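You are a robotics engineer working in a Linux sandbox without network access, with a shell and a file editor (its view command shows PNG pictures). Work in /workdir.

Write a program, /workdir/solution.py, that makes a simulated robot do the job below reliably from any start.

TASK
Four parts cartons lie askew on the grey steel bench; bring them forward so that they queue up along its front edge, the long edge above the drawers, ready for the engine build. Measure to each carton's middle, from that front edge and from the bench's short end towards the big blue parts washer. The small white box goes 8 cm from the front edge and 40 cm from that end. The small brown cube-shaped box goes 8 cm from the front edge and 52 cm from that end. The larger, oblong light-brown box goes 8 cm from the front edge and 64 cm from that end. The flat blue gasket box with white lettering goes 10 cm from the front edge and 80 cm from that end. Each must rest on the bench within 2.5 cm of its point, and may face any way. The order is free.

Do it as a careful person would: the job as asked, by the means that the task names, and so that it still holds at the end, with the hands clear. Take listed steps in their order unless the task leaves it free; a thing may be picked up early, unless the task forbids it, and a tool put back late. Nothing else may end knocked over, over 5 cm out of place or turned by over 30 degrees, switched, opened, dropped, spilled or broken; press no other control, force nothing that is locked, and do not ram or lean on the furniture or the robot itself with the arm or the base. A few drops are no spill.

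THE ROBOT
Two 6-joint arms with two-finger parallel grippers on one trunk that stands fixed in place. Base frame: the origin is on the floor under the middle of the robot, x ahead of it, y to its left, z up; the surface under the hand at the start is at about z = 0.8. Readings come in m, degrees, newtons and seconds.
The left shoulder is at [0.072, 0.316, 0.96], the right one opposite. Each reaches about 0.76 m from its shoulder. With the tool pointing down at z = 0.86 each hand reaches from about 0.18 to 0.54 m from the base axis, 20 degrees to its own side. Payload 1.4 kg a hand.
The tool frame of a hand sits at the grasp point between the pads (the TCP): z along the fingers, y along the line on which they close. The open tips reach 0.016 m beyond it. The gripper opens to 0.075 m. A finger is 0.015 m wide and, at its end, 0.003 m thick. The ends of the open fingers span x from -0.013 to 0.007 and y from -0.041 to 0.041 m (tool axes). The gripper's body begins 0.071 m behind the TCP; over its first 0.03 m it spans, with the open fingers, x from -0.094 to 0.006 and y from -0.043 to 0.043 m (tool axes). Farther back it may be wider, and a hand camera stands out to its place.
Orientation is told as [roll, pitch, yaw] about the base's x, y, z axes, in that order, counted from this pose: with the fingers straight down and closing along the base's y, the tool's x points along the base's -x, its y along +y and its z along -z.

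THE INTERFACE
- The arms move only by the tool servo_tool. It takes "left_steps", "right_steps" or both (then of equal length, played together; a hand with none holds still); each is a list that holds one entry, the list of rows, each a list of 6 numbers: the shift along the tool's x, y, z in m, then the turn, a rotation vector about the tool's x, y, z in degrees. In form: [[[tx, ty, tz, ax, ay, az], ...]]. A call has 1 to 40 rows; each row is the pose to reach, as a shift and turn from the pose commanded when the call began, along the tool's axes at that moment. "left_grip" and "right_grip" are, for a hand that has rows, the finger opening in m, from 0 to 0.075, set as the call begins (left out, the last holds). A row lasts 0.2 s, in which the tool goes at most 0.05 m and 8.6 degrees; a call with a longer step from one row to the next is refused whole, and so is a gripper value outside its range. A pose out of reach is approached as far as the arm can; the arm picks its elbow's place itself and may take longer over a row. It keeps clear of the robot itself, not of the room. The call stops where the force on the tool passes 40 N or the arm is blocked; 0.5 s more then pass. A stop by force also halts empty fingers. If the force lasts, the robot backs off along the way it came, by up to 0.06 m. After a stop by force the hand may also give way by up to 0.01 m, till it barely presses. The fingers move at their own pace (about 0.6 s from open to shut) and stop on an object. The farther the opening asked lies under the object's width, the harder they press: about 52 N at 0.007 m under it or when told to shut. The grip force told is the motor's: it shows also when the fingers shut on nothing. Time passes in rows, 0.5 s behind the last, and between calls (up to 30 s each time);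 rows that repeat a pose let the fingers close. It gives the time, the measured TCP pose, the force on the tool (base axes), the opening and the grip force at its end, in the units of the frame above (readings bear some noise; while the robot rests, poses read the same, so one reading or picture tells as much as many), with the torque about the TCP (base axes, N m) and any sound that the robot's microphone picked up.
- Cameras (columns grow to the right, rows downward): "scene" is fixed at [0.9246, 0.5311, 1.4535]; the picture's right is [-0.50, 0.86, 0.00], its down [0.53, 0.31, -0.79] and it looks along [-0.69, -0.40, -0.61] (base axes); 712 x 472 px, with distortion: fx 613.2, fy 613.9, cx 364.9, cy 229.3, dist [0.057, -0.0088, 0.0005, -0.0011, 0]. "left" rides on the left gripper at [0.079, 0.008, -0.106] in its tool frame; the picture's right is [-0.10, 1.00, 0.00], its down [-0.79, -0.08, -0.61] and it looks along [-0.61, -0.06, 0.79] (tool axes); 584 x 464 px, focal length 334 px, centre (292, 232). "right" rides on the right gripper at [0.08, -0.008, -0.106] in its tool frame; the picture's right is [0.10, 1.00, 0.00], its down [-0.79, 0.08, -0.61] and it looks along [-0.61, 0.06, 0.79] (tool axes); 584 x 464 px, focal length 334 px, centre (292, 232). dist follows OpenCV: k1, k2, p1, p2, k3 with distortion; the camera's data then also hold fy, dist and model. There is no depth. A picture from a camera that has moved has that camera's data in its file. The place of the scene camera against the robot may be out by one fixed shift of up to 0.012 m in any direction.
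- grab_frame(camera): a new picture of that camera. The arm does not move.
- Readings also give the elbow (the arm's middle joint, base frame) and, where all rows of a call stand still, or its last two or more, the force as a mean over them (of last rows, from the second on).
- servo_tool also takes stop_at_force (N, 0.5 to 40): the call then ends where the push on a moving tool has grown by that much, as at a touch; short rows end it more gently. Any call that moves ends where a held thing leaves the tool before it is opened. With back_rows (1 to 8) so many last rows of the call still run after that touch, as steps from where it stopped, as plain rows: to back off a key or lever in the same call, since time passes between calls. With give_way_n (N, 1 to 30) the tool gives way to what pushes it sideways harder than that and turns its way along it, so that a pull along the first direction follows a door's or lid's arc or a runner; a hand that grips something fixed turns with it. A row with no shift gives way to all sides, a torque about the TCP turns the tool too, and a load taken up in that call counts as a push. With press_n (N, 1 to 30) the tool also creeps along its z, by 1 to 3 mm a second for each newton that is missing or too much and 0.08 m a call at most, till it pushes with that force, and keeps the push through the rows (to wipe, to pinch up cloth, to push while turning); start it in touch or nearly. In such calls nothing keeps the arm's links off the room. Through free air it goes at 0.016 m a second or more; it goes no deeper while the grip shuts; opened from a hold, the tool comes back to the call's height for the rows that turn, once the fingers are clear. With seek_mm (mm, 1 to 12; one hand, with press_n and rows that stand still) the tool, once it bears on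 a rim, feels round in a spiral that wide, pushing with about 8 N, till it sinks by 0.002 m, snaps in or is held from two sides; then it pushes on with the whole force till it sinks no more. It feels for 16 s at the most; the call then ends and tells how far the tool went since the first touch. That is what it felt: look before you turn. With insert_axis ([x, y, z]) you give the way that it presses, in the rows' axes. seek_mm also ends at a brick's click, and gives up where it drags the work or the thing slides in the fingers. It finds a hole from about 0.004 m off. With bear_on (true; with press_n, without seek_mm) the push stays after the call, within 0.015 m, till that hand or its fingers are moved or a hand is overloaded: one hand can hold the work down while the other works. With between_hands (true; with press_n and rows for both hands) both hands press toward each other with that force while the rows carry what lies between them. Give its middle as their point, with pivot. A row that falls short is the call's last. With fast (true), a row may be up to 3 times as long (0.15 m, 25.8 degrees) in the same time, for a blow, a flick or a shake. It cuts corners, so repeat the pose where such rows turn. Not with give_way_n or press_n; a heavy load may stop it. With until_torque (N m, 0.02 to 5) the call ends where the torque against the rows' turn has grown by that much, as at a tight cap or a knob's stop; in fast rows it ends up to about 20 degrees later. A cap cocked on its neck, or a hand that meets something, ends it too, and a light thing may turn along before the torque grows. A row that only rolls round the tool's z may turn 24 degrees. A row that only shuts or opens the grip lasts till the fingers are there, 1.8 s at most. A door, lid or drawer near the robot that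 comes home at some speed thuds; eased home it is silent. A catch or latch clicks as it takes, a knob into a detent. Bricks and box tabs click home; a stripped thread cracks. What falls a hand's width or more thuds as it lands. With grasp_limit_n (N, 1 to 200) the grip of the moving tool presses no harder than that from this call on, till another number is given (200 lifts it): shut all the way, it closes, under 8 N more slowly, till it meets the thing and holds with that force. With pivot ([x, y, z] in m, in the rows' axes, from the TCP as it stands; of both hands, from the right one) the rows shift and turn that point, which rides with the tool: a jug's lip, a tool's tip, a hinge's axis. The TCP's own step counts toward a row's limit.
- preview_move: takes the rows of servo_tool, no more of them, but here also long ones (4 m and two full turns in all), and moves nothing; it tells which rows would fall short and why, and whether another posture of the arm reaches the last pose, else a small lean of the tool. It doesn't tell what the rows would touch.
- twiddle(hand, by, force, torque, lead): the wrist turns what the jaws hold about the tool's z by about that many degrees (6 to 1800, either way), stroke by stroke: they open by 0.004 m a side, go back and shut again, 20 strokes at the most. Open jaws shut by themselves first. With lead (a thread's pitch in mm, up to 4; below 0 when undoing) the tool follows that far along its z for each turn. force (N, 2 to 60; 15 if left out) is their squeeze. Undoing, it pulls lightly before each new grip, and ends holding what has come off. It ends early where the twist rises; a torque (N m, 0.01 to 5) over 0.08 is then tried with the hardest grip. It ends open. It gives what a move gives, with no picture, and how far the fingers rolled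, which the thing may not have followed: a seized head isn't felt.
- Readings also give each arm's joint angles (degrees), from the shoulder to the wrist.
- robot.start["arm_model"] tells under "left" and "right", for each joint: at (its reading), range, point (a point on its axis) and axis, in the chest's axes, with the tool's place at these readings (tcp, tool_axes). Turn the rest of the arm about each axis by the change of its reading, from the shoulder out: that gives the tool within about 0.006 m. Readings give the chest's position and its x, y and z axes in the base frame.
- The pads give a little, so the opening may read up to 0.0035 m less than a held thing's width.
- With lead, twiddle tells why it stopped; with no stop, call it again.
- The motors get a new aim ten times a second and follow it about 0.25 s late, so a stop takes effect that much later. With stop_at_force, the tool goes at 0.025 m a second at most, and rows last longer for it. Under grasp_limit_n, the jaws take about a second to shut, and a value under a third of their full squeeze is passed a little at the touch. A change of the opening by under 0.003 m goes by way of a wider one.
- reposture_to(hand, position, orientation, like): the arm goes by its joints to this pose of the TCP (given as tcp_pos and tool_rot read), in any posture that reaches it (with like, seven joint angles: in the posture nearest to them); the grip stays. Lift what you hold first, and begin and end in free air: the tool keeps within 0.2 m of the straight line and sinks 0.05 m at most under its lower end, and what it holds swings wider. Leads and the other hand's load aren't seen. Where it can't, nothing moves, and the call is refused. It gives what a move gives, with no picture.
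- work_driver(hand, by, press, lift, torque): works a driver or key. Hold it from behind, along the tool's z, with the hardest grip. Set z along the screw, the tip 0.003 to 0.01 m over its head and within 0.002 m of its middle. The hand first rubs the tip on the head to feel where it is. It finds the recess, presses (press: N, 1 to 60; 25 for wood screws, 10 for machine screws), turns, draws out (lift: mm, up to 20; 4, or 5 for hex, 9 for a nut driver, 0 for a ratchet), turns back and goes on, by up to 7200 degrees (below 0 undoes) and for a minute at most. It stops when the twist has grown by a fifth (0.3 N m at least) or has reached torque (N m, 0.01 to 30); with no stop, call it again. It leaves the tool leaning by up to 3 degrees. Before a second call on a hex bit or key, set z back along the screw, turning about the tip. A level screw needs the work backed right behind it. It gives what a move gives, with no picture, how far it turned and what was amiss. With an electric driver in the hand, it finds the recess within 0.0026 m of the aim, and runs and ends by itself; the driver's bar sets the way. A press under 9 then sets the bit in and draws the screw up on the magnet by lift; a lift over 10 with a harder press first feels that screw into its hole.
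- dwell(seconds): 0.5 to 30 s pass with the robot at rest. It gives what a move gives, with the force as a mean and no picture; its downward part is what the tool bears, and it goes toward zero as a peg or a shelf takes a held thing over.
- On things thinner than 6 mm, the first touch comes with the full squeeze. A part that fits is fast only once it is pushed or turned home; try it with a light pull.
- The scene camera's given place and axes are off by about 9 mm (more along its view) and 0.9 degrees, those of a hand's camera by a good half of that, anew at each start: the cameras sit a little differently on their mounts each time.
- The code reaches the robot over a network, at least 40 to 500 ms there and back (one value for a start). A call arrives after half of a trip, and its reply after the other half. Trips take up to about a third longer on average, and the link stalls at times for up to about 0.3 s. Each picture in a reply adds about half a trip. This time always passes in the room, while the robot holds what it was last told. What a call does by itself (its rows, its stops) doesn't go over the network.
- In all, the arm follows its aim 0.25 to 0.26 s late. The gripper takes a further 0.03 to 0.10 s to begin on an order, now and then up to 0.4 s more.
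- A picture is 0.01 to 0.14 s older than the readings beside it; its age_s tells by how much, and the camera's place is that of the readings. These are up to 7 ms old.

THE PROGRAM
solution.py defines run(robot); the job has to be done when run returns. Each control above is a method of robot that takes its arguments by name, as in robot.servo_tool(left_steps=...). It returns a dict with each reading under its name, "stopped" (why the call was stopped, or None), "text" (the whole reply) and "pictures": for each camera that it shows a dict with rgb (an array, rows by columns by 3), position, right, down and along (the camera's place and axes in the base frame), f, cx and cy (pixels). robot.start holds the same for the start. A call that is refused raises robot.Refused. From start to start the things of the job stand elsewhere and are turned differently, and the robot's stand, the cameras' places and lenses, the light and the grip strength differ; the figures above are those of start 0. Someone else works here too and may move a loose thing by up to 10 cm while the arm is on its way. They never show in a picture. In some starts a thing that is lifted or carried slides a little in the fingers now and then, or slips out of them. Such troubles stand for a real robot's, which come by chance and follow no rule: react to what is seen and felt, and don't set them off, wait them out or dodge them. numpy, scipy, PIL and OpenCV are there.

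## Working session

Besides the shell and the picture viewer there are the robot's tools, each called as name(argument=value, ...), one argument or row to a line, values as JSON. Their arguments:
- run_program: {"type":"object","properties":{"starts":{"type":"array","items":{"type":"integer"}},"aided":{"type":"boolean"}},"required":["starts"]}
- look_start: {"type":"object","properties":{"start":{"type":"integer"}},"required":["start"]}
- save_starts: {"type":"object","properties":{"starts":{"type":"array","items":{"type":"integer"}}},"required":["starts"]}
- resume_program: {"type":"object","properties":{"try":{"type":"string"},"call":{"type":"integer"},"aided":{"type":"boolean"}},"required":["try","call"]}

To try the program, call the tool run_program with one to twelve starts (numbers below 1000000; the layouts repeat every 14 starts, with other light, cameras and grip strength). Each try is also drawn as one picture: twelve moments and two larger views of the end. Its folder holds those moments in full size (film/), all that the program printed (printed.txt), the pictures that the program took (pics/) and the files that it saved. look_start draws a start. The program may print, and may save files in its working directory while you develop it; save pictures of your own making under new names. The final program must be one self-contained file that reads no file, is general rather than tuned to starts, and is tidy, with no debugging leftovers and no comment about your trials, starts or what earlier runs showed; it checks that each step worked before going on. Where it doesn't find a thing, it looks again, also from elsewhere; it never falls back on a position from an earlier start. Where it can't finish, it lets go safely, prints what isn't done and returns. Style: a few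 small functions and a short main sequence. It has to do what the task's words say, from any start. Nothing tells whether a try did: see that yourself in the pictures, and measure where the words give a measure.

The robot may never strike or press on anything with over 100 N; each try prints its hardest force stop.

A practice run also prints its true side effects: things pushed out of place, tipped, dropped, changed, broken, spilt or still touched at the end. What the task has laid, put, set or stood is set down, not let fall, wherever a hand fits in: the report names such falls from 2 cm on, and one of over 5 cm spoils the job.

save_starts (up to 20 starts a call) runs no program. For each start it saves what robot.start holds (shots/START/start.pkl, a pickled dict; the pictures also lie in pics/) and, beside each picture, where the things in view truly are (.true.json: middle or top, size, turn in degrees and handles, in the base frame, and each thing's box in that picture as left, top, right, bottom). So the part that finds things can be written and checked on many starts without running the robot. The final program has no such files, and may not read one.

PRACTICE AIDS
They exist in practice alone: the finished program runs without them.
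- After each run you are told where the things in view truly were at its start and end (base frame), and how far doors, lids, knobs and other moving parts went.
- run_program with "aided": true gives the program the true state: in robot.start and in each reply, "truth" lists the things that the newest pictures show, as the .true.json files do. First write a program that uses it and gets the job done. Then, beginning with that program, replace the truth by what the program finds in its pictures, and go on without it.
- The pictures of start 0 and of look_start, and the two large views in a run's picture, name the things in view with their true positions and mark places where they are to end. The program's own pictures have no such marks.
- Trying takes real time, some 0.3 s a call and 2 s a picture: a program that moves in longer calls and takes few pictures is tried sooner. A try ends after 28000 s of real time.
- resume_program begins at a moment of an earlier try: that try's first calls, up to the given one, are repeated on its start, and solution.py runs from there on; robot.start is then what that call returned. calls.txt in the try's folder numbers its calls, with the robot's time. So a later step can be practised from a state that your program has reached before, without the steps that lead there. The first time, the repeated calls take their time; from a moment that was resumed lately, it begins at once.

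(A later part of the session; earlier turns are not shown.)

```bash
cd /workdir; ls; wc -l core.py aided.py; cat core.py
```

```text
aided.py
col.py
core.py
dbg.py
fing.py
geo.py
hs.py
kin.py
mont.py
pics
runs
scene_err.pkl
shots
solution.py
start0
stats.py
t1.py
tr.py
v
vis.py
  446 core.py
  178 aided.py
  624 total
"""Queue four cartons along the front edge of the bench.

The cameras are calibrated against the cartons and the bench's edges. Cartons that fit between
the fingers are carried just clear of the bench; wider ones are slid by their lids. After each
move the robot looks again. Lengths are in m and angles in radians, in the base frame.
"""
import itertools
from collections import namedtuple
from dataclasses import dataclass

import cv2
import numpy as np
from scipy.optimize import least_squares
from scipy.spatial.transform import Rotation

UP = np.array([0.0, 0.0, 1.0])
SIDE = {"left": 1, "right": -1}
DOWN = np.diag([-1.0, 1.0, -1.0])  # tool axes with the fingers straight down
OPEN = 0.075
TIP = 0.016  # how far the fingertips reach beyond the TCP
LIFT = 0.014  # a carried carton's height over the bench
AIM = 0.010  # a carton this near its point is left alone
ALLOWED = 0.025
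SEEN = 0.42  # least score of a carton that counts as found
MAX_MOVES = 16
RNG = np.random.default_rng(0)


@dataclass(eq=False)
class Carton:
    name: str
    size: tuple
    warmth: tuple  # range of log(red / blue) on its faces, against the grey of the bench
    lightness: float  # least log brightness of its lid, against the bench
    spot: tuple  # where it goes: from the front edge, from the washer's end
    pose: np.ndarray = None  # x, y, yaw; None while it is not found
    moves: int = 0


def make_cartons():
    return [
        Carton("blue gasket box", (0.16, 0.12, 0.03), (-1.1, -0.2), -0.6, (0.10, 0.80)),
        Carton("light-brown box", (0.075, 0.1, 0.055), (0.18, 0.36), -0.4, (0.08, 0.64)),
        Carton("brown cube", (0.05, 0.05, 0.067), (0.38, 0.62), -0.6, (0.08, 0.52)),
        Carton("white box", (0.05, 0.06, 0.025), (-0.06, 0.09), 0.15, (0.08, 0.40)),
    ]


class Setback(Exception):
    """A step did not work out."""


# ---------------------------------------------------------------- geometry

def lattice(*axes):
    return np.array(list(itertools.product(*axes)), float)


# Sample points on the cube from -1 to 1, and on the bench's edges (from the front, from the end).
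CORNERS = lattice((-1, 1), (-1, 1), (-1, 1))
EDGES = np.vstack([np.roll(lattice(np.linspace(-0.8, 0.8, 6), (-1, 1), (-1, 1)), k, 1) for k in range(3)])
FACES = np.vstack([np.roll(lattice((-1, 1), (-0.7, 0, 0.7), (-0.7, 0, 0.7)), k, 1) for k in range(3)])
FRONT_EDGE = lattice([0], np.linspace(0.02, 1.2, 60))
END_EDGE = lattice(np.linspace(0.02, 0.4, 20), [0])
# Outline of an open finger as the hand's camera sees it, in tool axes.
FINGER = np.array([[-30.5, 37.5, -20], [-7.2, 37.5, 13.2], [6.2, 37.5, 16],
                   [6.2, 40.5, 16], [4, 46.6, -8], [4, 56, -30]]) / 1000


def length(v):
    return np.linalg.norm(v, axis=-1)


def shortened(v, most):
    return v * min(1, most / (length(v) + 1e-9))


def turn(yaw):
    c, s = np.cos(yaw), np.sin(yaw)
    zero = 0 * c
    return np.stack([c, -s, zero, s, c, zero, zero, zero, zero + 1], -1).reshape(*np.shape(yaw), 3, 3)


def pointing(yaw, lean):
    """Tool axes with the fingers down, leant forward about the line on which they close."""
    return Rotation.from_euler("yz", [-lean, yaw]).as_matrix() @ DOWN


def on_carton(unit, size, pose, height):
    """Puts unit-cube points on a carton, for one pose or many; also gives the way their edges run."""
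    axes = np.swapaxes(turn(pose[..., 2]), -1, -2)
    middle = (pose * [1, 1, 0] + UP * (height + size[2] / 2))[..., None, :]
    return unit * np.divide(size, 2) @ axes + middle, (np.abs(unit) < 1) @ axes


def facing(unit, size, pose, height, eye):
    """Which unit-cube points lie on a face of the carton that is turned to the eye."""
    offset = (eye - pose * [1, 1, 0] - UP * (height + size[2] / 2))[..., None, :]
    return (np.trunc(unit) * (offset @ turn(pose[..., 2])) / np.divide(size, 2)).max(-1) > 1


def on_bench(spots, bench):
    """Puts spots on a bench (corner x, corner y, yaw, height); also gives the way their edges run.

    For one who faces the drawers, the washer's end is the left one."""
    axes = np.swapaxes(turn(bench[..., 2]), -1, -2)[..., :2, :] * [[1], [-1]]
    return bench[..., None, [0, 1, 3]] + spots @ axes, (spots != 0) @ axes


# ---------------------------------------------------------------- pictures

def pixels(image, uv):
    rows, cols = image.shape[:2]
    return image[np.clip(uv[..., 1] + 0.5, 0, rows - 1).astype(int), np.clip(uv[..., 0] + 0.5, 0, cols - 1).astype(int)]


def mean_of(values, used, doubt):
    """Mean over the used values, drawn toward zero where they are few."""
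    return (values * used).sum(-1) / (used.sum(-1) + doubt)


def climb(score, guesses, spread, blurs):
    """Random ascent from the best guesses, on ever sharper pictures; gives the best result and its score."""
    first = np.concatenate([score(part, blurs[0]) for part in np.array_split(guesses, len(guesses) // 3000 + 1)])
    best = guesses[np.argsort(-first)[:24]]
    for k, blur in enumerate(blurs):
        trials = best[:, None] + RNG.normal(size=(len(best), 40, len(spread))) * spread * 0.75**k
        trials[:, 0] = best
        scores = score(trials.reshape(-1, len(spread)), blur).reshape(len(best), -1)
        best = trials[np.arange(len(best)), scores.argmax(1)]
    return best[scores.max(1).argmax()], scores.max()


def solve(misfits, start, prior, spread):
    """Robust least squares, with a normal prior on the unknowns."""
    def residuals(x):
        misfit = misfits(x)
        return np.r_[misfit / (1 + misfit**2)**0.35, (x - prior) / spread]

    return least_squares(residuals, start, x_scale=spread, method="lm", ftol=1e-4).x


class View:
    """A picture and its camera. error is the camera's shift and its turn about the pivot; spread, how large these may be."""

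    def __init__(self, picture):
        self.lens = picture
        self.position = self.pivot = np.array(picture["position"])
        self.axes = np.array([picture[k] for k in ("right", "down", "along")]).T
        self.error, self.spread = np.zeros(6), np.full(6, 0.01)
        log = np.log(cv2.GaussianBlur(picture["rgb"].astype(np.float32), (0, 0), 0.7) + 10)
        self.tone = log @ np.float32([[1 / 3, 1, 0.5], [1 / 3, 0, -1], [1 / 3, -1, 0.5]])
        self.slopes = gx, gy = [cv2.Sobel(self.tone, -1, *d, scale=1 / 8) for d in ((1, 0), (0, 1))]
        power = (gx**2 + gy**2).sum(2, keepdims=True) + 0.025**2
        self.lines = {0: np.dstack([(gx**2 - gy**2).sum(2), 2 * (gx * gy).sum(2)]) / power}
        self.hidden = np.zeros(log.shape[:2], np.uint8)

    def correct(self, error, spread):
        """Takes a known error into the camera's place for good."""
        self.position, self.axes = self.eye(error), Rotation.from_rotvec(error[3:]).as_matrix() @ self.axes
        self.error, self.spread = np.zeros(6), spread

    def mount_on(self, tcp, axes):
        """Sets a hand's camera right against the open fingers in its picture, and masks the hand out."""
        fingers = [FINGER * [1, side, 1] @ axes.T + tcp for side in (1, -1)]
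        points = np.vstack([f[:-1] + t * np.diff(f, axis=0) for f in fingers for t in (0.15, 0.4, 0.6, 0.85)])
        along = np.vstack([np.diff(f, axis=0) for f in fingers for _ in range(4)])
        self.spread = np.repeat([0.004, 0.005], 3)
        self.align(points, along / length(along)[:, None])
        self.correct(self.error, np.repeat([0.006, 0.05], 3))
        self.pivot = tcp
        for outline in map(self.project, fingers):
            roots = outline[[-1, 0]] + 4 * (outline[[-1, 0]] - outline[[-2, 1]])
            cv2.fillPoly(self.hidden, [np.vstack([outline, roots]).astype(np.int32)], 1)
            self.hidden[int(outline[:, 1].max()) + 60:] = 1
        self.hidden = cv2.dilate(self.hidden, np.ones((11, 11), np.uint8))

    def eye(self, error=None):
        error = self.error if error is None else error
        return self.pivot + error[..., :3] + Rotation.from_rotvec(error[..., 3:]).apply(self.position - self.pivot)

    def project(self, points, error=None):
        error = self.error if error is None else error
        q = (points - self.eye(error)[..., None, :]) @ (Rotation.from_rotvec(error[..., 3:]).as_matrix() @ self.axes)
        x, y = (np.clip(q[..., k] / np.maximum(q[..., 2], 1e-3), -2, 2) for k in (0, 1))
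        lens = self.lens
        if "dist" in lens:
            k1, k2, p1, p2, k3 = lens["dist"]
            r = x * x + y * y
            gain = 1 + r * (k1 + r * (k2 + r * k3)) + 2 * (p1 * y + p2 * x)
            x, y = x * gain + p2 * r, y * gain + p1 * r
        return np.stack([lens["f"] * x + lens["cx"], lens.get("fy", lens["f"]) * y + lens["cy"]], -1)

    def normals(self, points, along, error=None):
        """Pixels of edge points, and the edges' unit normals there."""
        uv = self.project(points, error)
        step = self.project(points + 0.002 * along, error) - uv
        return uv, step[..., ::-1] * [1, -1] / (length(step)[..., None] + 1e-9)

    def shows(self, uv):
        middle = np.divide(self.hidden.shape[::-1], 2)
        return (np.abs(uv - middle) < middle - 3).all(-1) & (pixels(self.hidden, uv) == 0)

    def support(self, points, along, blur, error=None):
        """How plainly (-1 to 1) an edge of the right direction shows at each point, and the points' pixels."""
        if blur not in self.lines:
            self.lines[blur] = cv2.GaussianBlur(self.lines[0], (0, 0), blur)
        uv, n = self.normals(points, along, error)
        field = pixels(self.lines[blur], uv)
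        return field[..., 0] * (n[..., 0]**2 - n[..., 1]**2) + 2 * field[..., 1] * n[..., 0] * n[..., 1], uv

    def mean_support(self, points, along, blur, error=None, doubt=5):
        support, uv = self.support(points, along, blur, error)
        return mean_of(support, self.shows(uv), doubt)

    def match(self, points, along, reach):
        """Finds the picture's edges within reach pixels of the points; gives a function for the misfit to them."""
        uv, n = self.normals(points, along)
        steps = np.arange(-reach, reach + 0.1, 0.25)
        probe = (uv[:, None] + steps[:, None] * n[:, None]).astype(np.float32)
        power = length(sum(cv2.remap(self.slopes[k], probe, None, cv2.INTER_CUBIC) * n[:, k, None, None] for k in (0, 1)))
        peak = (power >= np.roll(power, 1, 1)) & (power > np.roll(power, -1, 1)) & (np.abs(steps) < reach)
        merit = peak * np.minimum(power, 0.15) * np.exp(-(steps / reach)**2)
        found = uv + steps[merit.argmax(1), None] * n
        weight = ((merit.max(1) > 0.015) & self.shows(uv)) / 0.7
        return lambda moved, error: ((self.project(moved, error) - found) * n).sum(1) * weight

    def align(self, points, along):
        """Finds the camera's error at which the given edges fall on those in the picture."""
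        def score(errors, blur):
            return self.mean_support(points, along, blur, errors, 15) - 0.002 * ((errors / self.spread)**2).sum(-1)

        guesses = RNG.normal(size=(int(1e5 * self.spread[3]), 6)) * self.spread
        self.error, _ = climb(score, guesses, np.minimum(self.spread / 2, 0.012), (5, 5, 3, 3, 2, 2, 1, 1))
        for reach in (4, 3, 2):
            misfit = self.match(points, along, reach)
            self.error = solve(lambda error: misfit(points, error), self.error, 0, self.spread)


# ---------------------------------------------------------------- the bench and the cartons on it

class World:
    def __init__(self):
        self.cartons = make_cartons()
        self.bench = np.array([0.3, 0.6, 0.0, 0.8])  # a first guess, till its edges are found
        self.rim = FRONT_EDGE  # the spots on its edges that are known
        self.scene_error = np.zeros(6)

    def found(self, but=None):
        return [c for c in self.cartons if c.pose is not None and c is not but]

    def missing(self):
        return [c for c in self.cartons if c.pose is None]

    def goal(self, carton):
        return on_bench(np.array([carton.spot]), self.bench)[0][0, :2]

    def off_by(self, carton):
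        return np.inf if carton.pose is None else length(carton.pose[:2] - self.goal(carton))

    def uncovered(self, view, carton=None):
        """Gives a function that tells which pixels, of things at given places, no other carton covers."""
        eye, depth = view.eye()[:2], np.full(view.hidden.shape, 9, np.float32)
        for other in sorted(self.found(carton), key=lambda c: -length(c.pose[:2] - eye)):
            corners = view.project(on_carton(CORNERS, other.size, other.pose, self.bench[3])[0])
            cv2.fillConvexPoly(depth, cv2.convexHull(corners.astype(np.int32)), float(length(other.pose[:2] - eye)))
        return lambda uv, places: pixels(depth, uv) > length(places[..., :2] - eye) - 0.04

    def edges(self, state=None):
        """Points and directions on all known edges, for a state: the bench, then the found cartons' poses."""
        state = self.state() if state is None else state
        parts = [on_carton(EDGES, c.size, pose, state[3]) for c, pose in zip(self.found(), state[4:].reshape(-1, 3))]
        return [np.vstack(part) for part in zip(*parts, on_bench(self.rim, state[:4]))]

    def state(self):
        return np.concatenate([self.bench] + [c.pose for c in self.found()])

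    def in_sight(self, view):
        """Which of the edge points no carton hides from the camera."""
        points, free = self.edges()[0], self.uncovered(view)
        places = np.vstack([np.tile(c.pose, (len(EDGES), 1)) for c in self.found()] + [points[-len(self.rim):] + 0])
        turned = [facing(EDGES, c.size, c.pose, self.bench[3], view.eye()) for c in self.found()]
        return np.concatenate(turned + [np.ones(len(self.rim), bool)]) & free(view.project(points), places)

    def register(self, view):
        """Sets a hand's picture against the known edges; gives how well they then agree."""
        points, along = self.edges()
        uv = view.project(points)
        near = self.in_sight(view) & (np.abs(uv / view.hidden.shape[::-1] - 0.5) < 0.65).all(1)
        if near.sum() < 10:
            return 0
        view.align(points[near], along[near])
        return view.mean_support(points[near], along[near], 1)

    def adjust(self, views, bench_spread, carton_spread):
        """Fits the bench, the cartons and the cameras to the edges in all these pictures at once."""
        prior = self.state()
        spread = np.r_[bench_spread, np.tile(carton_spread, len(self.found())), *(v.spread for v in views)]
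        for reach in (4, 3, 2):
            points, along = self.edges()
            sights = [self.in_sight(v) for v in views]
            matches = [v.match(points[s], along[s], reach) for v, s in zip(views, sights)]

            def misfits(x):
                moved, errors = self.edges(x[:len(prior)])[0], x[len(prior):].reshape(-1, 6)
                return np.concatenate([m(moved[s], e) for m, s, e in zip(matches, sights, errors)])

            x = solve(misfits, np.r_[self.state(), *(v.error for v in views)], np.r_[prior, np.zeros(6 * len(views))], spread)
            self.bench = x[:4]
            for carton, pose in zip(self.found(), x[4:len(prior)].reshape(-1, 3)):
                carton.pose = pose
            for view, error in zip(views, x[len(prior):].reshape(-1, 6)):
                view.error = error

    def likeness(self, view, carton):
        """Gives two functions that score poses of a carton in a view (up to 1): by colour, and by edges."""
        height, eye, free = self.bench[3], view.eye(), self.uncovered(view, carton)
        steel = view.project(lattice(np.linspace(0.36, 0.62, 20), np.linspace(-0.5, 0.55, 60), [height]))
        light, warmth, _ = np.moveaxis(view.tone - np.median(pixels(view.tone, steel[view.shows(steel)]), 0), 2, 0)
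        hue = np.exp(-((warmth - np.clip(warmth, *carton.warmth)) / 0.06)**2)
        bright = np.exp(-(np.minimum(light - carton.lightness, 0) / 0.2)**2)

        def usable(unit, poses, uv):
            return facing(unit, carton.size, poses, height, eye) & view.shows(uv) & free(uv, poses[:, None])

        def by_colour(poses):
            uv = view.project(on_carton(FACES, carton.size, poses, height)[0])
            used = usable(FACES, poses, uv)
            return mean_of(pixels(hue, uv), used, 1) * mean_of(pixels(bright, uv), used & (FACES[:, 2] == 1), 0.5)

        def by_edges(poses, blur):
            support, uv = view.support(*on_carton(EDGES, carton.size, poses, height), blur)
            used = usable(EDGES, poses, uv)
            each_way = mean_of(support.reshape(len(poses), 3, -1), used.reshape(len(poses), 3, -1), 1).clip(0)
            return np.sqrt(mean_of(support, used, 6).clip(0) * each_way[:, :2].min(1))

        return by_colour, by_edges

    def find_cartons(self, view):
        """Searches a picture, over all that the arms can reach, for the cartons that are missing."""
        for carton in self.missing():
            by_colour, by_edges = self.likeness(view, carton)
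            step = min(carton.size[:2]) / 6
            spots = lattice(np.arange(0.22, 0.74, step), np.arange(-0.62, 0.68, step), [0])
            for other in self.found():
                spots = spots[length(spots[:, :2] - other.pose[:2]) > 0.45 * (min(other.size[:2]) + min(carton.size[:2]))]
            colour = by_colour(spots)
            guesses = spots[colour >= 0.5 * colour.max(), None] + lattice([0], [0], np.radians(np.arange(0, 180, 15)))
            pose, score = climb(lambda poses, blur: by_edges(poses, blur) * np.sqrt(by_colour(poses)),
                                guesses.reshape(-1, 3), np.array([step / 2, step / 2, 0.12]), (2, 2, 1.5, 1.5, 1, 1, 1, 1))
            if score > SEEN:
                carton.pose = pose

    def find_front(self, view):
        """The front edge is the long line between the robot and the cartons."""
        farthest = min([c.pose[0] - 0.02 for c in self.found()] + [0.5])
        guesses = lattice(np.arange(0.16, farthest + 0.05, 0.004), [self.bench[1]], np.arange(-0.15, 0.15, 0.008), [self.bench[3]])
        guesses = guesses[guesses[:, 0] + guesses[:, 1] * guesses[:, 2] < farthest]
        self.bench, score = climb(lambda benches, blur: view.mean_support(*on_bench(FRONT_EDGE, benches), blur),
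                                  guesses, np.array([0.002, 0, 0.003, 0]), (2, 1.5, 1, 1))
        self.rim = FRONT_EDGE
        if score < 0.25:
            raise Setback("the bench's front edge is not found")

    def find_end(self, views):
        """The washer's end is the line across at which the front edge stops."""
        corners = on_bench(lattice([0], np.arange(-0.5, 0.3, 0.002)), self.bench)[0]
        benches = np.insert(corners, 2, self.bench[2], axis=1)
        end, before, beyond = (
            np.max([v.mean_support(*on_bench(spots, benches), 1.5, doubt=3) for v in views], 0).clip(0)
            for spots in (END_EDGE, FRONT_EDGE[:6], -FRONT_EDGE[:6]))
        score = end * (1 + before - beyond)
        if score.max() < 0.25:
            raise Setback("the bench's end is not found")
        self.bench, self.rim = benches[score.argmax()], np.vstack([FRONT_EDGE, END_EDGE])


# ---------------------------------------------------------------- the arms

class Arm:
    """One arm. Its joints are soft, so it keeps the commanded pose (aim) apart from the measured one."""

    def __init__(self, robot, name):
        self.robot, self.name, self.side = robot, name, SIDE[name]
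        self.read(robot.start)
        self.aim, self.aim_axes = self.tcp, self.axes

    def read(self, reply):
        self.tcp = np.array(reply[self.name + "_tcp_pos"])
        self.axes = Rotation.from_euler("xyz", reply[self.name + "_tool_rot"], degrees=True).as_matrix() @ DOWN
        self.opening = reply[self.name + "_grip_width"]

    def move(self, aim, axes=None, step=0.03, rest=1, grip=None, **options):
        """Goes straight to a commanded pose, by at most step a row, and rests there for some rows."""
        axes = self.aim_axes if axes is None else axes
        shift = self.aim_axes.T @ (aim - self.aim)
        twist = Rotation.from_matrix(self.aim_axes.T @ axes).as_rotvec(degrees=True)
        count = min(int(max(length(shift) / step, length(twist) / 6)) + 1, 40 - rest)
        parts = np.minimum(np.arange(1, count + rest + 1) / count, 1)
        options[self.name + "_steps"] = [np.outer(parts, np.r_[shift, twist]).tolist()]
        if grip is not None:
            options[self.name + "_grip"] = grip
        reply = self.robot.servo_tool(**options)
        self.read(reply)
        self.aim, self.aim_axes = (self.tcp, self.axes) if reply["stopped"] else (aim, axes)
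        if reply["stopped"]:
            raise Setback(reply["stopped"])

    def descend(self, target, axes, **options):
        """Brings the measured TCP down to a target in short moves; tells whether nothing was in the way."""
        lag = self.tcp[2] - self.aim[2]
        for _ in range(8):
            if self.tcp[2] < target[2] + 0.004:
                return True
            if self.tcp[2] - self.aim[2] > lag + 0.014:
                break
            self.move(self.aim + shortened(target - self.tcp, 0.022), axes, step=0.008, **options)
        return False

    def withdraw(self):
        """Lets go where the hand is, and rises clear of the cartons."""
        self.move(np.r_[self.tcp[:2], self.aim[2]], self.axes, rest=0, grip=OPEN if self.holding else None)
        self.holding = False
        self.move(self.aim + UP * 0.04, step=0.012, rest=0)

    def park(self):
        """Goes to the robot's side, out of the scene camera's way."""
        if self.tcp[2] < 0.92:
            self.move(np.r_[self.aim[:2], 0.935], step=0.02, rest=0)
        self.move(np.array([0.14, 0.5 * self.side, 1.0]), pointing(0.8 * self.side, 0), grip=OPEN)

    def view(self):
        view = View(self.robot.grab_frame(camera=self.name)["pictures"][self.name])
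        view.mount_on(self.tcp, self.axes)
        return view

    def slack(self, tcp, axes):
        """How far a pose lies within the arm's reach, in m; 4 mm count as a degree at a joint's limit."""
        wrist = tcp - axes @ [0.044, 0, 0.166] - [0.06, 0.3 * self.side, 0.96]
        local = turn(-np.arctan2(wrist[1], wrist[0])) @ axes
        pitch = np.arctan2(-local[2, 2], local[0, 2])
        out, rise = length(wrist[:2]) - 0.02 - 0.074 * np.cos(pitch), wrist[2] + 0.074 * np.sin(pitch)
        span, upper, fore = np.hypot(out, rise), 0.264, 0.252
        droop = np.arccos(np.clip((span**2 + fore**2 - upper**2) / (2 * fore * span), -1, 1)) - np.arctan2(rise, out)
        bend, roll = np.degrees(pitch - droop) - 13.8, np.degrees(np.arctan2(local[1, 0], local[1, 1]))
        return min(upper + fore - span, span - 0.12, 0.004 * (88 - abs(bend)), 0.004 * (118 - abs(roll)))
```

```bash
cd /workdir; cat aided.py; cat dbg.py; cat tr.py; cat mont.py
```

```text
import itertools, pickle
from dataclasses import dataclass
import numpy as np
from scipy.spatial.transform import Rotation

UP = np.array([0.0, 0.0, 1.0])
SIDE = {"left": 1, "right": -1}
DOWN = np.diag([-1.0, 1.0, -1.0])
OPEN, TIP = 0.075, 0.016
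CORNERS = np.array(list(itertools.product((-1.0, 1.0), repeat=3)))

@dataclass(eq=False)
class Carton:
    name: str
    size: tuple
    from_front: float
    from_end: float
    pose: np.ndarray = None

def turn(yaw):
    c, s = np.cos(yaw), np.sin(yaw)
    return np.array([[c, -s, 0], [s, c, 0], [0, 0, 1]])

def pointing(yaw, lean):
    return Rotation.from_euler("yz", [-lean, yaw]).as_matrix() @ DOWN

def reach_slack(hand, p, R):
    wrist = p - R @ [0.044, 0, 0.166] - [0.06, 0.3 * SIDE[hand], 0.96]
    local = turn(-np.arctan2(wrist[1], wrist[0])) @ R
    pitch = np.arctan2(-local[2, 2], local[0, 2])
    out = np.hypot(*wrist[:2]) - 0.02 - 0.074 * np.cos(pitch)
    rise = wrist[2] + 0.074 * np.sin(pitch)
    span = np.hypot(out, rise)
    forearm = np.arccos(np.clip((span**2 + 0.252**2 - 0.264**2) / (2 * 0.252 * span), -1, 1)) - np.arctan2(rise, out)
    bend = np.degrees(pitch - forearm) - 13.8
    roll = np.degrees(np.arctan2(local[1, 0], local[1, 1]))
    return min(0.516 - span, span - 0.12, (88 - abs(bend)) * 0.004, (118 - abs(roll)) * 0.004)

def block(lo, hi):
    return (np.add(lo, hi) + CORNERS * np.subtract(hi, lo)) / 2

def hand_parts(opening):
    w = opening / 2
    finger = np.vstack([block((-.013, w, .014), (.007, w + .004, TIP)), block((-.06, w - .012, -.071), (.007, w + .016, -.06))])
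    return [finger, finger * [1, -1, 1], block((-.094, -.055, -.11), (.006, .055, -.071))]

def hand_points(opening):
    parts = hand_parts(opening) + [block((.06, -.025, -.125), (.1, .025, -.087))]
    return np.unique(np.vstack([(p[:, None] * t + p[None] * (1 - t)).reshape(-1, 3) for p in parts for t in (0, .2, .4)]).round(2), axis=0)

def clearance(points, cartons, z):
    gaps = [1.0]
    for c in cartons:
        q = np.abs((points - [*c.pose[:2], z + c.size[2] / 2]) @ turn(c.pose[2])) - np.divide(c.size, 2)
        gaps.append(np.min(np.linalg.norm(np.maximum(q, 0), axis=-1) + np.minimum(q.max(-1), 0)))
    return min(gaps)

LOG = []
class Rig:
    def __init__(self, robot):
        self.robot, self.now = robot, robot.start
        self.aim = {h: self.pose(h) for h in SIDE}
    def pose(self, hand):
        return np.array(self.now[hand + "_tcp_pos"]), Rotation.from_euler("xyz", self.now[hand + "_tool_rot"], degrees=True).as_matrix() @ DOWN
    def move(self, hand, p, R=None, step=0.03, hold=1, grip=None, tag='', **options):
        p0, R0 = self.aim[hand]
        R = R0 if R is None else R
        self.aim[hand] = p, R
        whole = np.r_[R0.T @ (p - p0), Rotation.from_matrix(R0.T @ R).as_rotvec(degrees=True)]
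        n = min(int(max(np.linalg.norm(whole[:3]) / step, np.linalg.norm(whole[3:]) / 6)) + 1, 40 - hold)
        options[hand + "_steps"] = [np.outer(np.minimum(np.arange(1, n + hold + 1) / n, 1), whole).tolist()]
        if grip is not None:
            options[hand + "_grip"] = grip
        r = self.now = self.robot.servo_tool(**options)
        print(f"{r['clock']:6.1f} {tag:8s}", hand[0], np.round(p, 3), 'err', np.round((self.pose(hand)[0] - p) * 1000).astype(int), 'rot %.1f' % np.degrees(Rotation.from_matrix(R.T @ self.pose(hand)[1]).magnitude()), 'F', r[hand + '_contact_force'], 'g', r[hand + '_grip_width'], (r['stopped'] or '')[:70], 'OOR' if 'out of reach' in r['text'] else '')
    def settle(self, hand, p, R, tol=0.003, **options):
        self.move(hand, p, R, **options)
        for _ in range(2):
            e = p - self.pose(hand)[0]
            if np.linalg.norm(e) < tol:
                break
            self.move(hand, self.aim[hand][0] + e, R, **options)
    def shot(self, cam, tag):
        r = self.robot.grab_frame(camera=cam)
        LOG.append(dict(tag=tag, cam=cam, pic=r['pictures'][cam], truth=r['truth'], now={k: v for k, v in self.now.items() if k != 'pictures'}))
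        return {t['name']: t for t in r['truth']}
    def park(self, hand):
        p, R = self.pose(hand)
        if p[2] < 0.915:
            self.move(hand, p + UP * (0.93 - p[2]), hold=0, tag='rise')
        self.move(hand, np.array([0.17, 0.5 * SIDE[hand], 1.0]), pointing(0.4 * SIDE[hand], 0), grip=OPEN, tag='park')

def plan_hold(c, goal, others, z):
    grasp = min(c.size[:2]) < 0.06
    best = None
    for hand, q, lean in itertools.product(SIDE, range(4 if grasp else 24), np.radians(range(0, 50, 5))):
        yaw = c.pose[2] + q * np.pi / (2 if grasp else 12)
        R = pointing(yaw, lean)
        across = c.size[(q + 1) % 2]
        opening = OPEN if grasp else 0.04 if c.size[0] < .1 else .07
        tip = max(0.008, c.size[2] - 0.035) if grasp else c.size[2]
        low = z + tip + TIP * np.cos(lean)
        high = z + c.size[2] + 0.02 + TIP
        spots = [np.r_[xy, h] for xy in (c.pose[:2], goal) for h in (low, high)]
        slack = min(reach_slack(hand, p, R) for p in spots)
        if slack < 0.008: continue
        pts = hand_points(opening) @ R.T
        gap = min(clearance(pts + p, others, z) for p in spots[::2])
        cost = lean + 40 * max(0, 0.03 - slack) + 100 * max(0, 0.02 - gap) + 0.15 * abs(np.angle(np.exp(1j * yaw))) + (0.4 if grasp and across > 0.055 else 0) + np.hypot(goal[0], goal[1] - .3 * SIDE[hand])
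        if best is None or cost < best[0]:
            best = cost, hand, R, opening, low, high, (np.degrees([yaw, lean]).round(), round(slack, 3), round(gap, 3))
    return best

def run(robot):
    rig = Rig(robot)
    T = {t['name']: t for t in robot.start['truth']}
    cartons = [Carton("seal box", (.05, .05, .067), .08, .52), Carton("dowel box", (.05, .06, .025), .08, .40),
               Carton("bearing box", (.075, .1, .055), .08, .64), Carton("gasket box", (.16, .12, .03), .10, .80)]
    bx, by, z = T['assembly bench']['top']
    def upd(tag):
        T.update(rig.shot('scene', tag))
        for c in cartons:
            t = T[c.name]; c.pose = np.r_[t['centre'][:2], np.radians(t['yaw'])]
        print('   TRUTH', tag, [(c.name[:4], T[c.name]['centre'], T[c.name]['yaw'], T[c.name]['tilt']) for c in cartons])
    for h in SIDE: rig.park(h)
    upd('first')
    for h, x, y, zz, yaw, lean in [('left', .21, .52, 1.05, 5, 12), ('left', .25, .42, 1.08, 5, 18), ('left', .26, .2, 1.06, -10, 15), ('right', .23, -.38, 1.05, 5, 10), ('right', .26, -.15, 1.06, 10, 15)]:
        R = pointing(*np.radians([yaw, lean])); p = np.array([x, y, zz])
        if y == -.38: rig.park('left')
        rig.move(h, p, R, grip=0.004, hold=2, tag='survey')
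        rig.shot(h, 'survey')
    rig.park('right')
    upd('second')
    for c in cartons:
      for attempt in range(3):
        goal = np.array([bx - .36 + c.from_front, by + .66 - c.from_end])
        if np.linalg.norm(goal - c.pose[:2]) < .012: break
        cost, hand, R, opening, low, high, info = plan_hold(c, goal, [o for o in cartons if o is not c], z)
        print('PLAN', c.name, hand, info)
        rig.move(hand, np.r_[c.pose[:2], high + .025], R, hold=0, tag='above')
        rig.move(hand, np.r_[c.pose[:2], high], R, step=.01, tag='hover')
        t = rig.shot(hand, 'hover ' + c.name).get(c.name, T[c.name])
        if np.linalg.norm(t['centre'][:2] - c.pose[:2]) > .005:
            print('MOVED'); rig.park(hand); upd('moved'); continue
        def show(tag):
            t = rig.shot(hand, tag + ' ' + c.name).get(c.name)
            if t: print('      box', t['centre'], t['yaw'], t['tilt'], 'tcp', rig.pose(hand)[0].round(3), 'goal', goal.round(3))
        aim = lambda: rig.aim[hand][0]
        at = lambda: rig.pose(hand)[0]
        if opening == OPEN:
            rig.move(hand, aim() + np.r_[c.pose[:2], low] - at(), R, step=.01, tag='down')
            print('      want', np.r_[c.pose[:2], low].round(3), at())
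            rig.move(hand, aim(), grip=0.0, grasp_limit_n=20, hold=0, tag='shut')
            show('shut')
            p = at()
            rig.move(hand, p + UP * .025, step=.008, tag='lift')
            rig.move(hand, np.r_[goal, p[2] + .02], R, step=.015, tag='carry')
            rig.move(hand, np.r_[goal, p[2] - .012], R, step=.006, tag='lower')
            show('held')
            rig.move(hand, aim(), grip=OPEN, hold=2, tag='open')
            rig.move(hand, aim() + UP * .07, step=.015, tag='up')
        else:
            rig.move(hand, aim() + np.r_[c.pose[:2], low] - at(), R, step=.006, grip=opening, tag='down')
            axis = (-UP @ R).tolist()
            rig.move(hand, aim(), hold=6, press_n=4, insert_axis=axis, tag='press')
            p = at()
            show('press')
            end = p[:2] + goal - c.pose[:2]
            for k in range(3):
                if np.linalg.norm(end - at()[:2]) < .004: break
                rig.move(hand, aim() + np.r_[end - at()[:2], 0], R, step=.012, press_n=4, insert_axis=axis, tag='drag')
            show('drag')
            rig.move(hand, np.r_[at()[:2], aim()[2]], rig.pose(hand)[1], tag='relax')
            rig.move(hand, aim() + UP * .07, step=.015, tag='up')
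            rig.aim[hand] = rig.pose(hand)
        rig.park(hand)
        upd('after ' + c.name)
    pickle.dump(LOG, open('log.pkl', 'wb'))
from solution import *
from mont import mont
PAIRS=[(a,b) for a in range(8) for b in range(a) if np.abs(CORNERS[a]-CORNERS[b]).sum()==2]
def draw(v,w,k=1.5,poses=None,bench=True):
    im=cv2.resize(v.lens['rgb'][:,:,::-1].copy(),None,fx=k,fy=k,interpolation=cv2.INTER_CUBIC)
    f=lambda P:(((v.project(P)+.5)*k-.5)*16).astype(np.int32)
    for c in w.found():
        U=f(on_carton(CORNERS,c.size,c.pose,w.bench[3])[0])
        for a,b in PAIRS: cv2.line(im,tuple(U[a].tolist()),tuple(U[b].tolist()),(0,255,0),1,cv2.LINE_AA,4)
    if bench:
        for E in(FRONT_EDGE,END_EDGE):
            for u in f(bench_edges(w.bench,E)[0]): cv2.circle(im,tuple(u.tolist()),24,(0,0,255),-1,cv2.LINE_AA,4)
    for c in cv2.findContours(v.hand,cv2.RETR_LIST,cv2.CHAIN_APPROX_SIMPLE)[0]: cv2.polylines(im,[(c*k).astype(np.int32)],True,(255,0,255))
    return im
import json,pickle,sys
def truth(s):
    T={}
    for c in ['scene','left','right']:
        for t in json.load(open(f'/workdir/shots/{s}/pics/000_{c}.true.json'))['things']: T.setdefault(t['name'],t)
    return T
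def start(s): return pickle.load(open(f'/workdir/shots/{s}/start.pkl','rb'))
if __name__=='__main__':
  for s in range(20):
    T=truth(s); d=start(s)
    print(s,'bench',T['assembly bench']['top'],T['assembly bench']['size'],T['assembly bench']['yaw'], 'L',d['left_tcp_pos'],'R',d['right_tcp_pos'],d['chest position'], 'cam',d['pictures']['scene']['position'],d['pictures']['scene']['rgb'].shape,d['pictures']['scene']['f'],d['pictures']['left']['rgb'].shape,d['pictures']['left']['f'])
    print('    ',[(n.split()[0],T[n]['centre'],T[n]['yaw']) for n in ['dowel box','seal box','bearing box','gasket box'] if n in T])
    print('    ',[(T[n]['size']) for n in ['dowel box','seal box','bearing box','gasket box'] if n in T], [n for n in T if 'box' not in n and 'drawer' not in n and 'bench' not in n])
import sys,cv2,numpy as np
def mont(ims,cols,scale=1.0):
    h=max(i.shape[0] for i in ims); w=max(i.shape[1] for i in ims)
    rows=(len(ims)+cols-1)//cols
    M=np.zeros((rows*h,cols*w,3),np.uint8)
    for k,i in enumerate(ims):
        M[k//cols*h:k//cols*h+i.shape[0],k%cols*w:k%cols*w+i.shape[1]]=i
    return cv2.resize(M,None,fx=scale,fy=scale,interpolation=cv2.INTER_AREA)
if __name__=='__main__':
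    out,cols,scale=sys.argv[1],int(sys.argv[2]),float(sys.argv[3])
    ims=[]
    for f in sys.argv[4:]:
        i=cv2.imread(f); cv2.putText(i,f[-36:],(5,15),0,0.5,(0,255,255),1); ims.append(i)
    cv2.imwrite(out,mont(ims,cols,scale))
```

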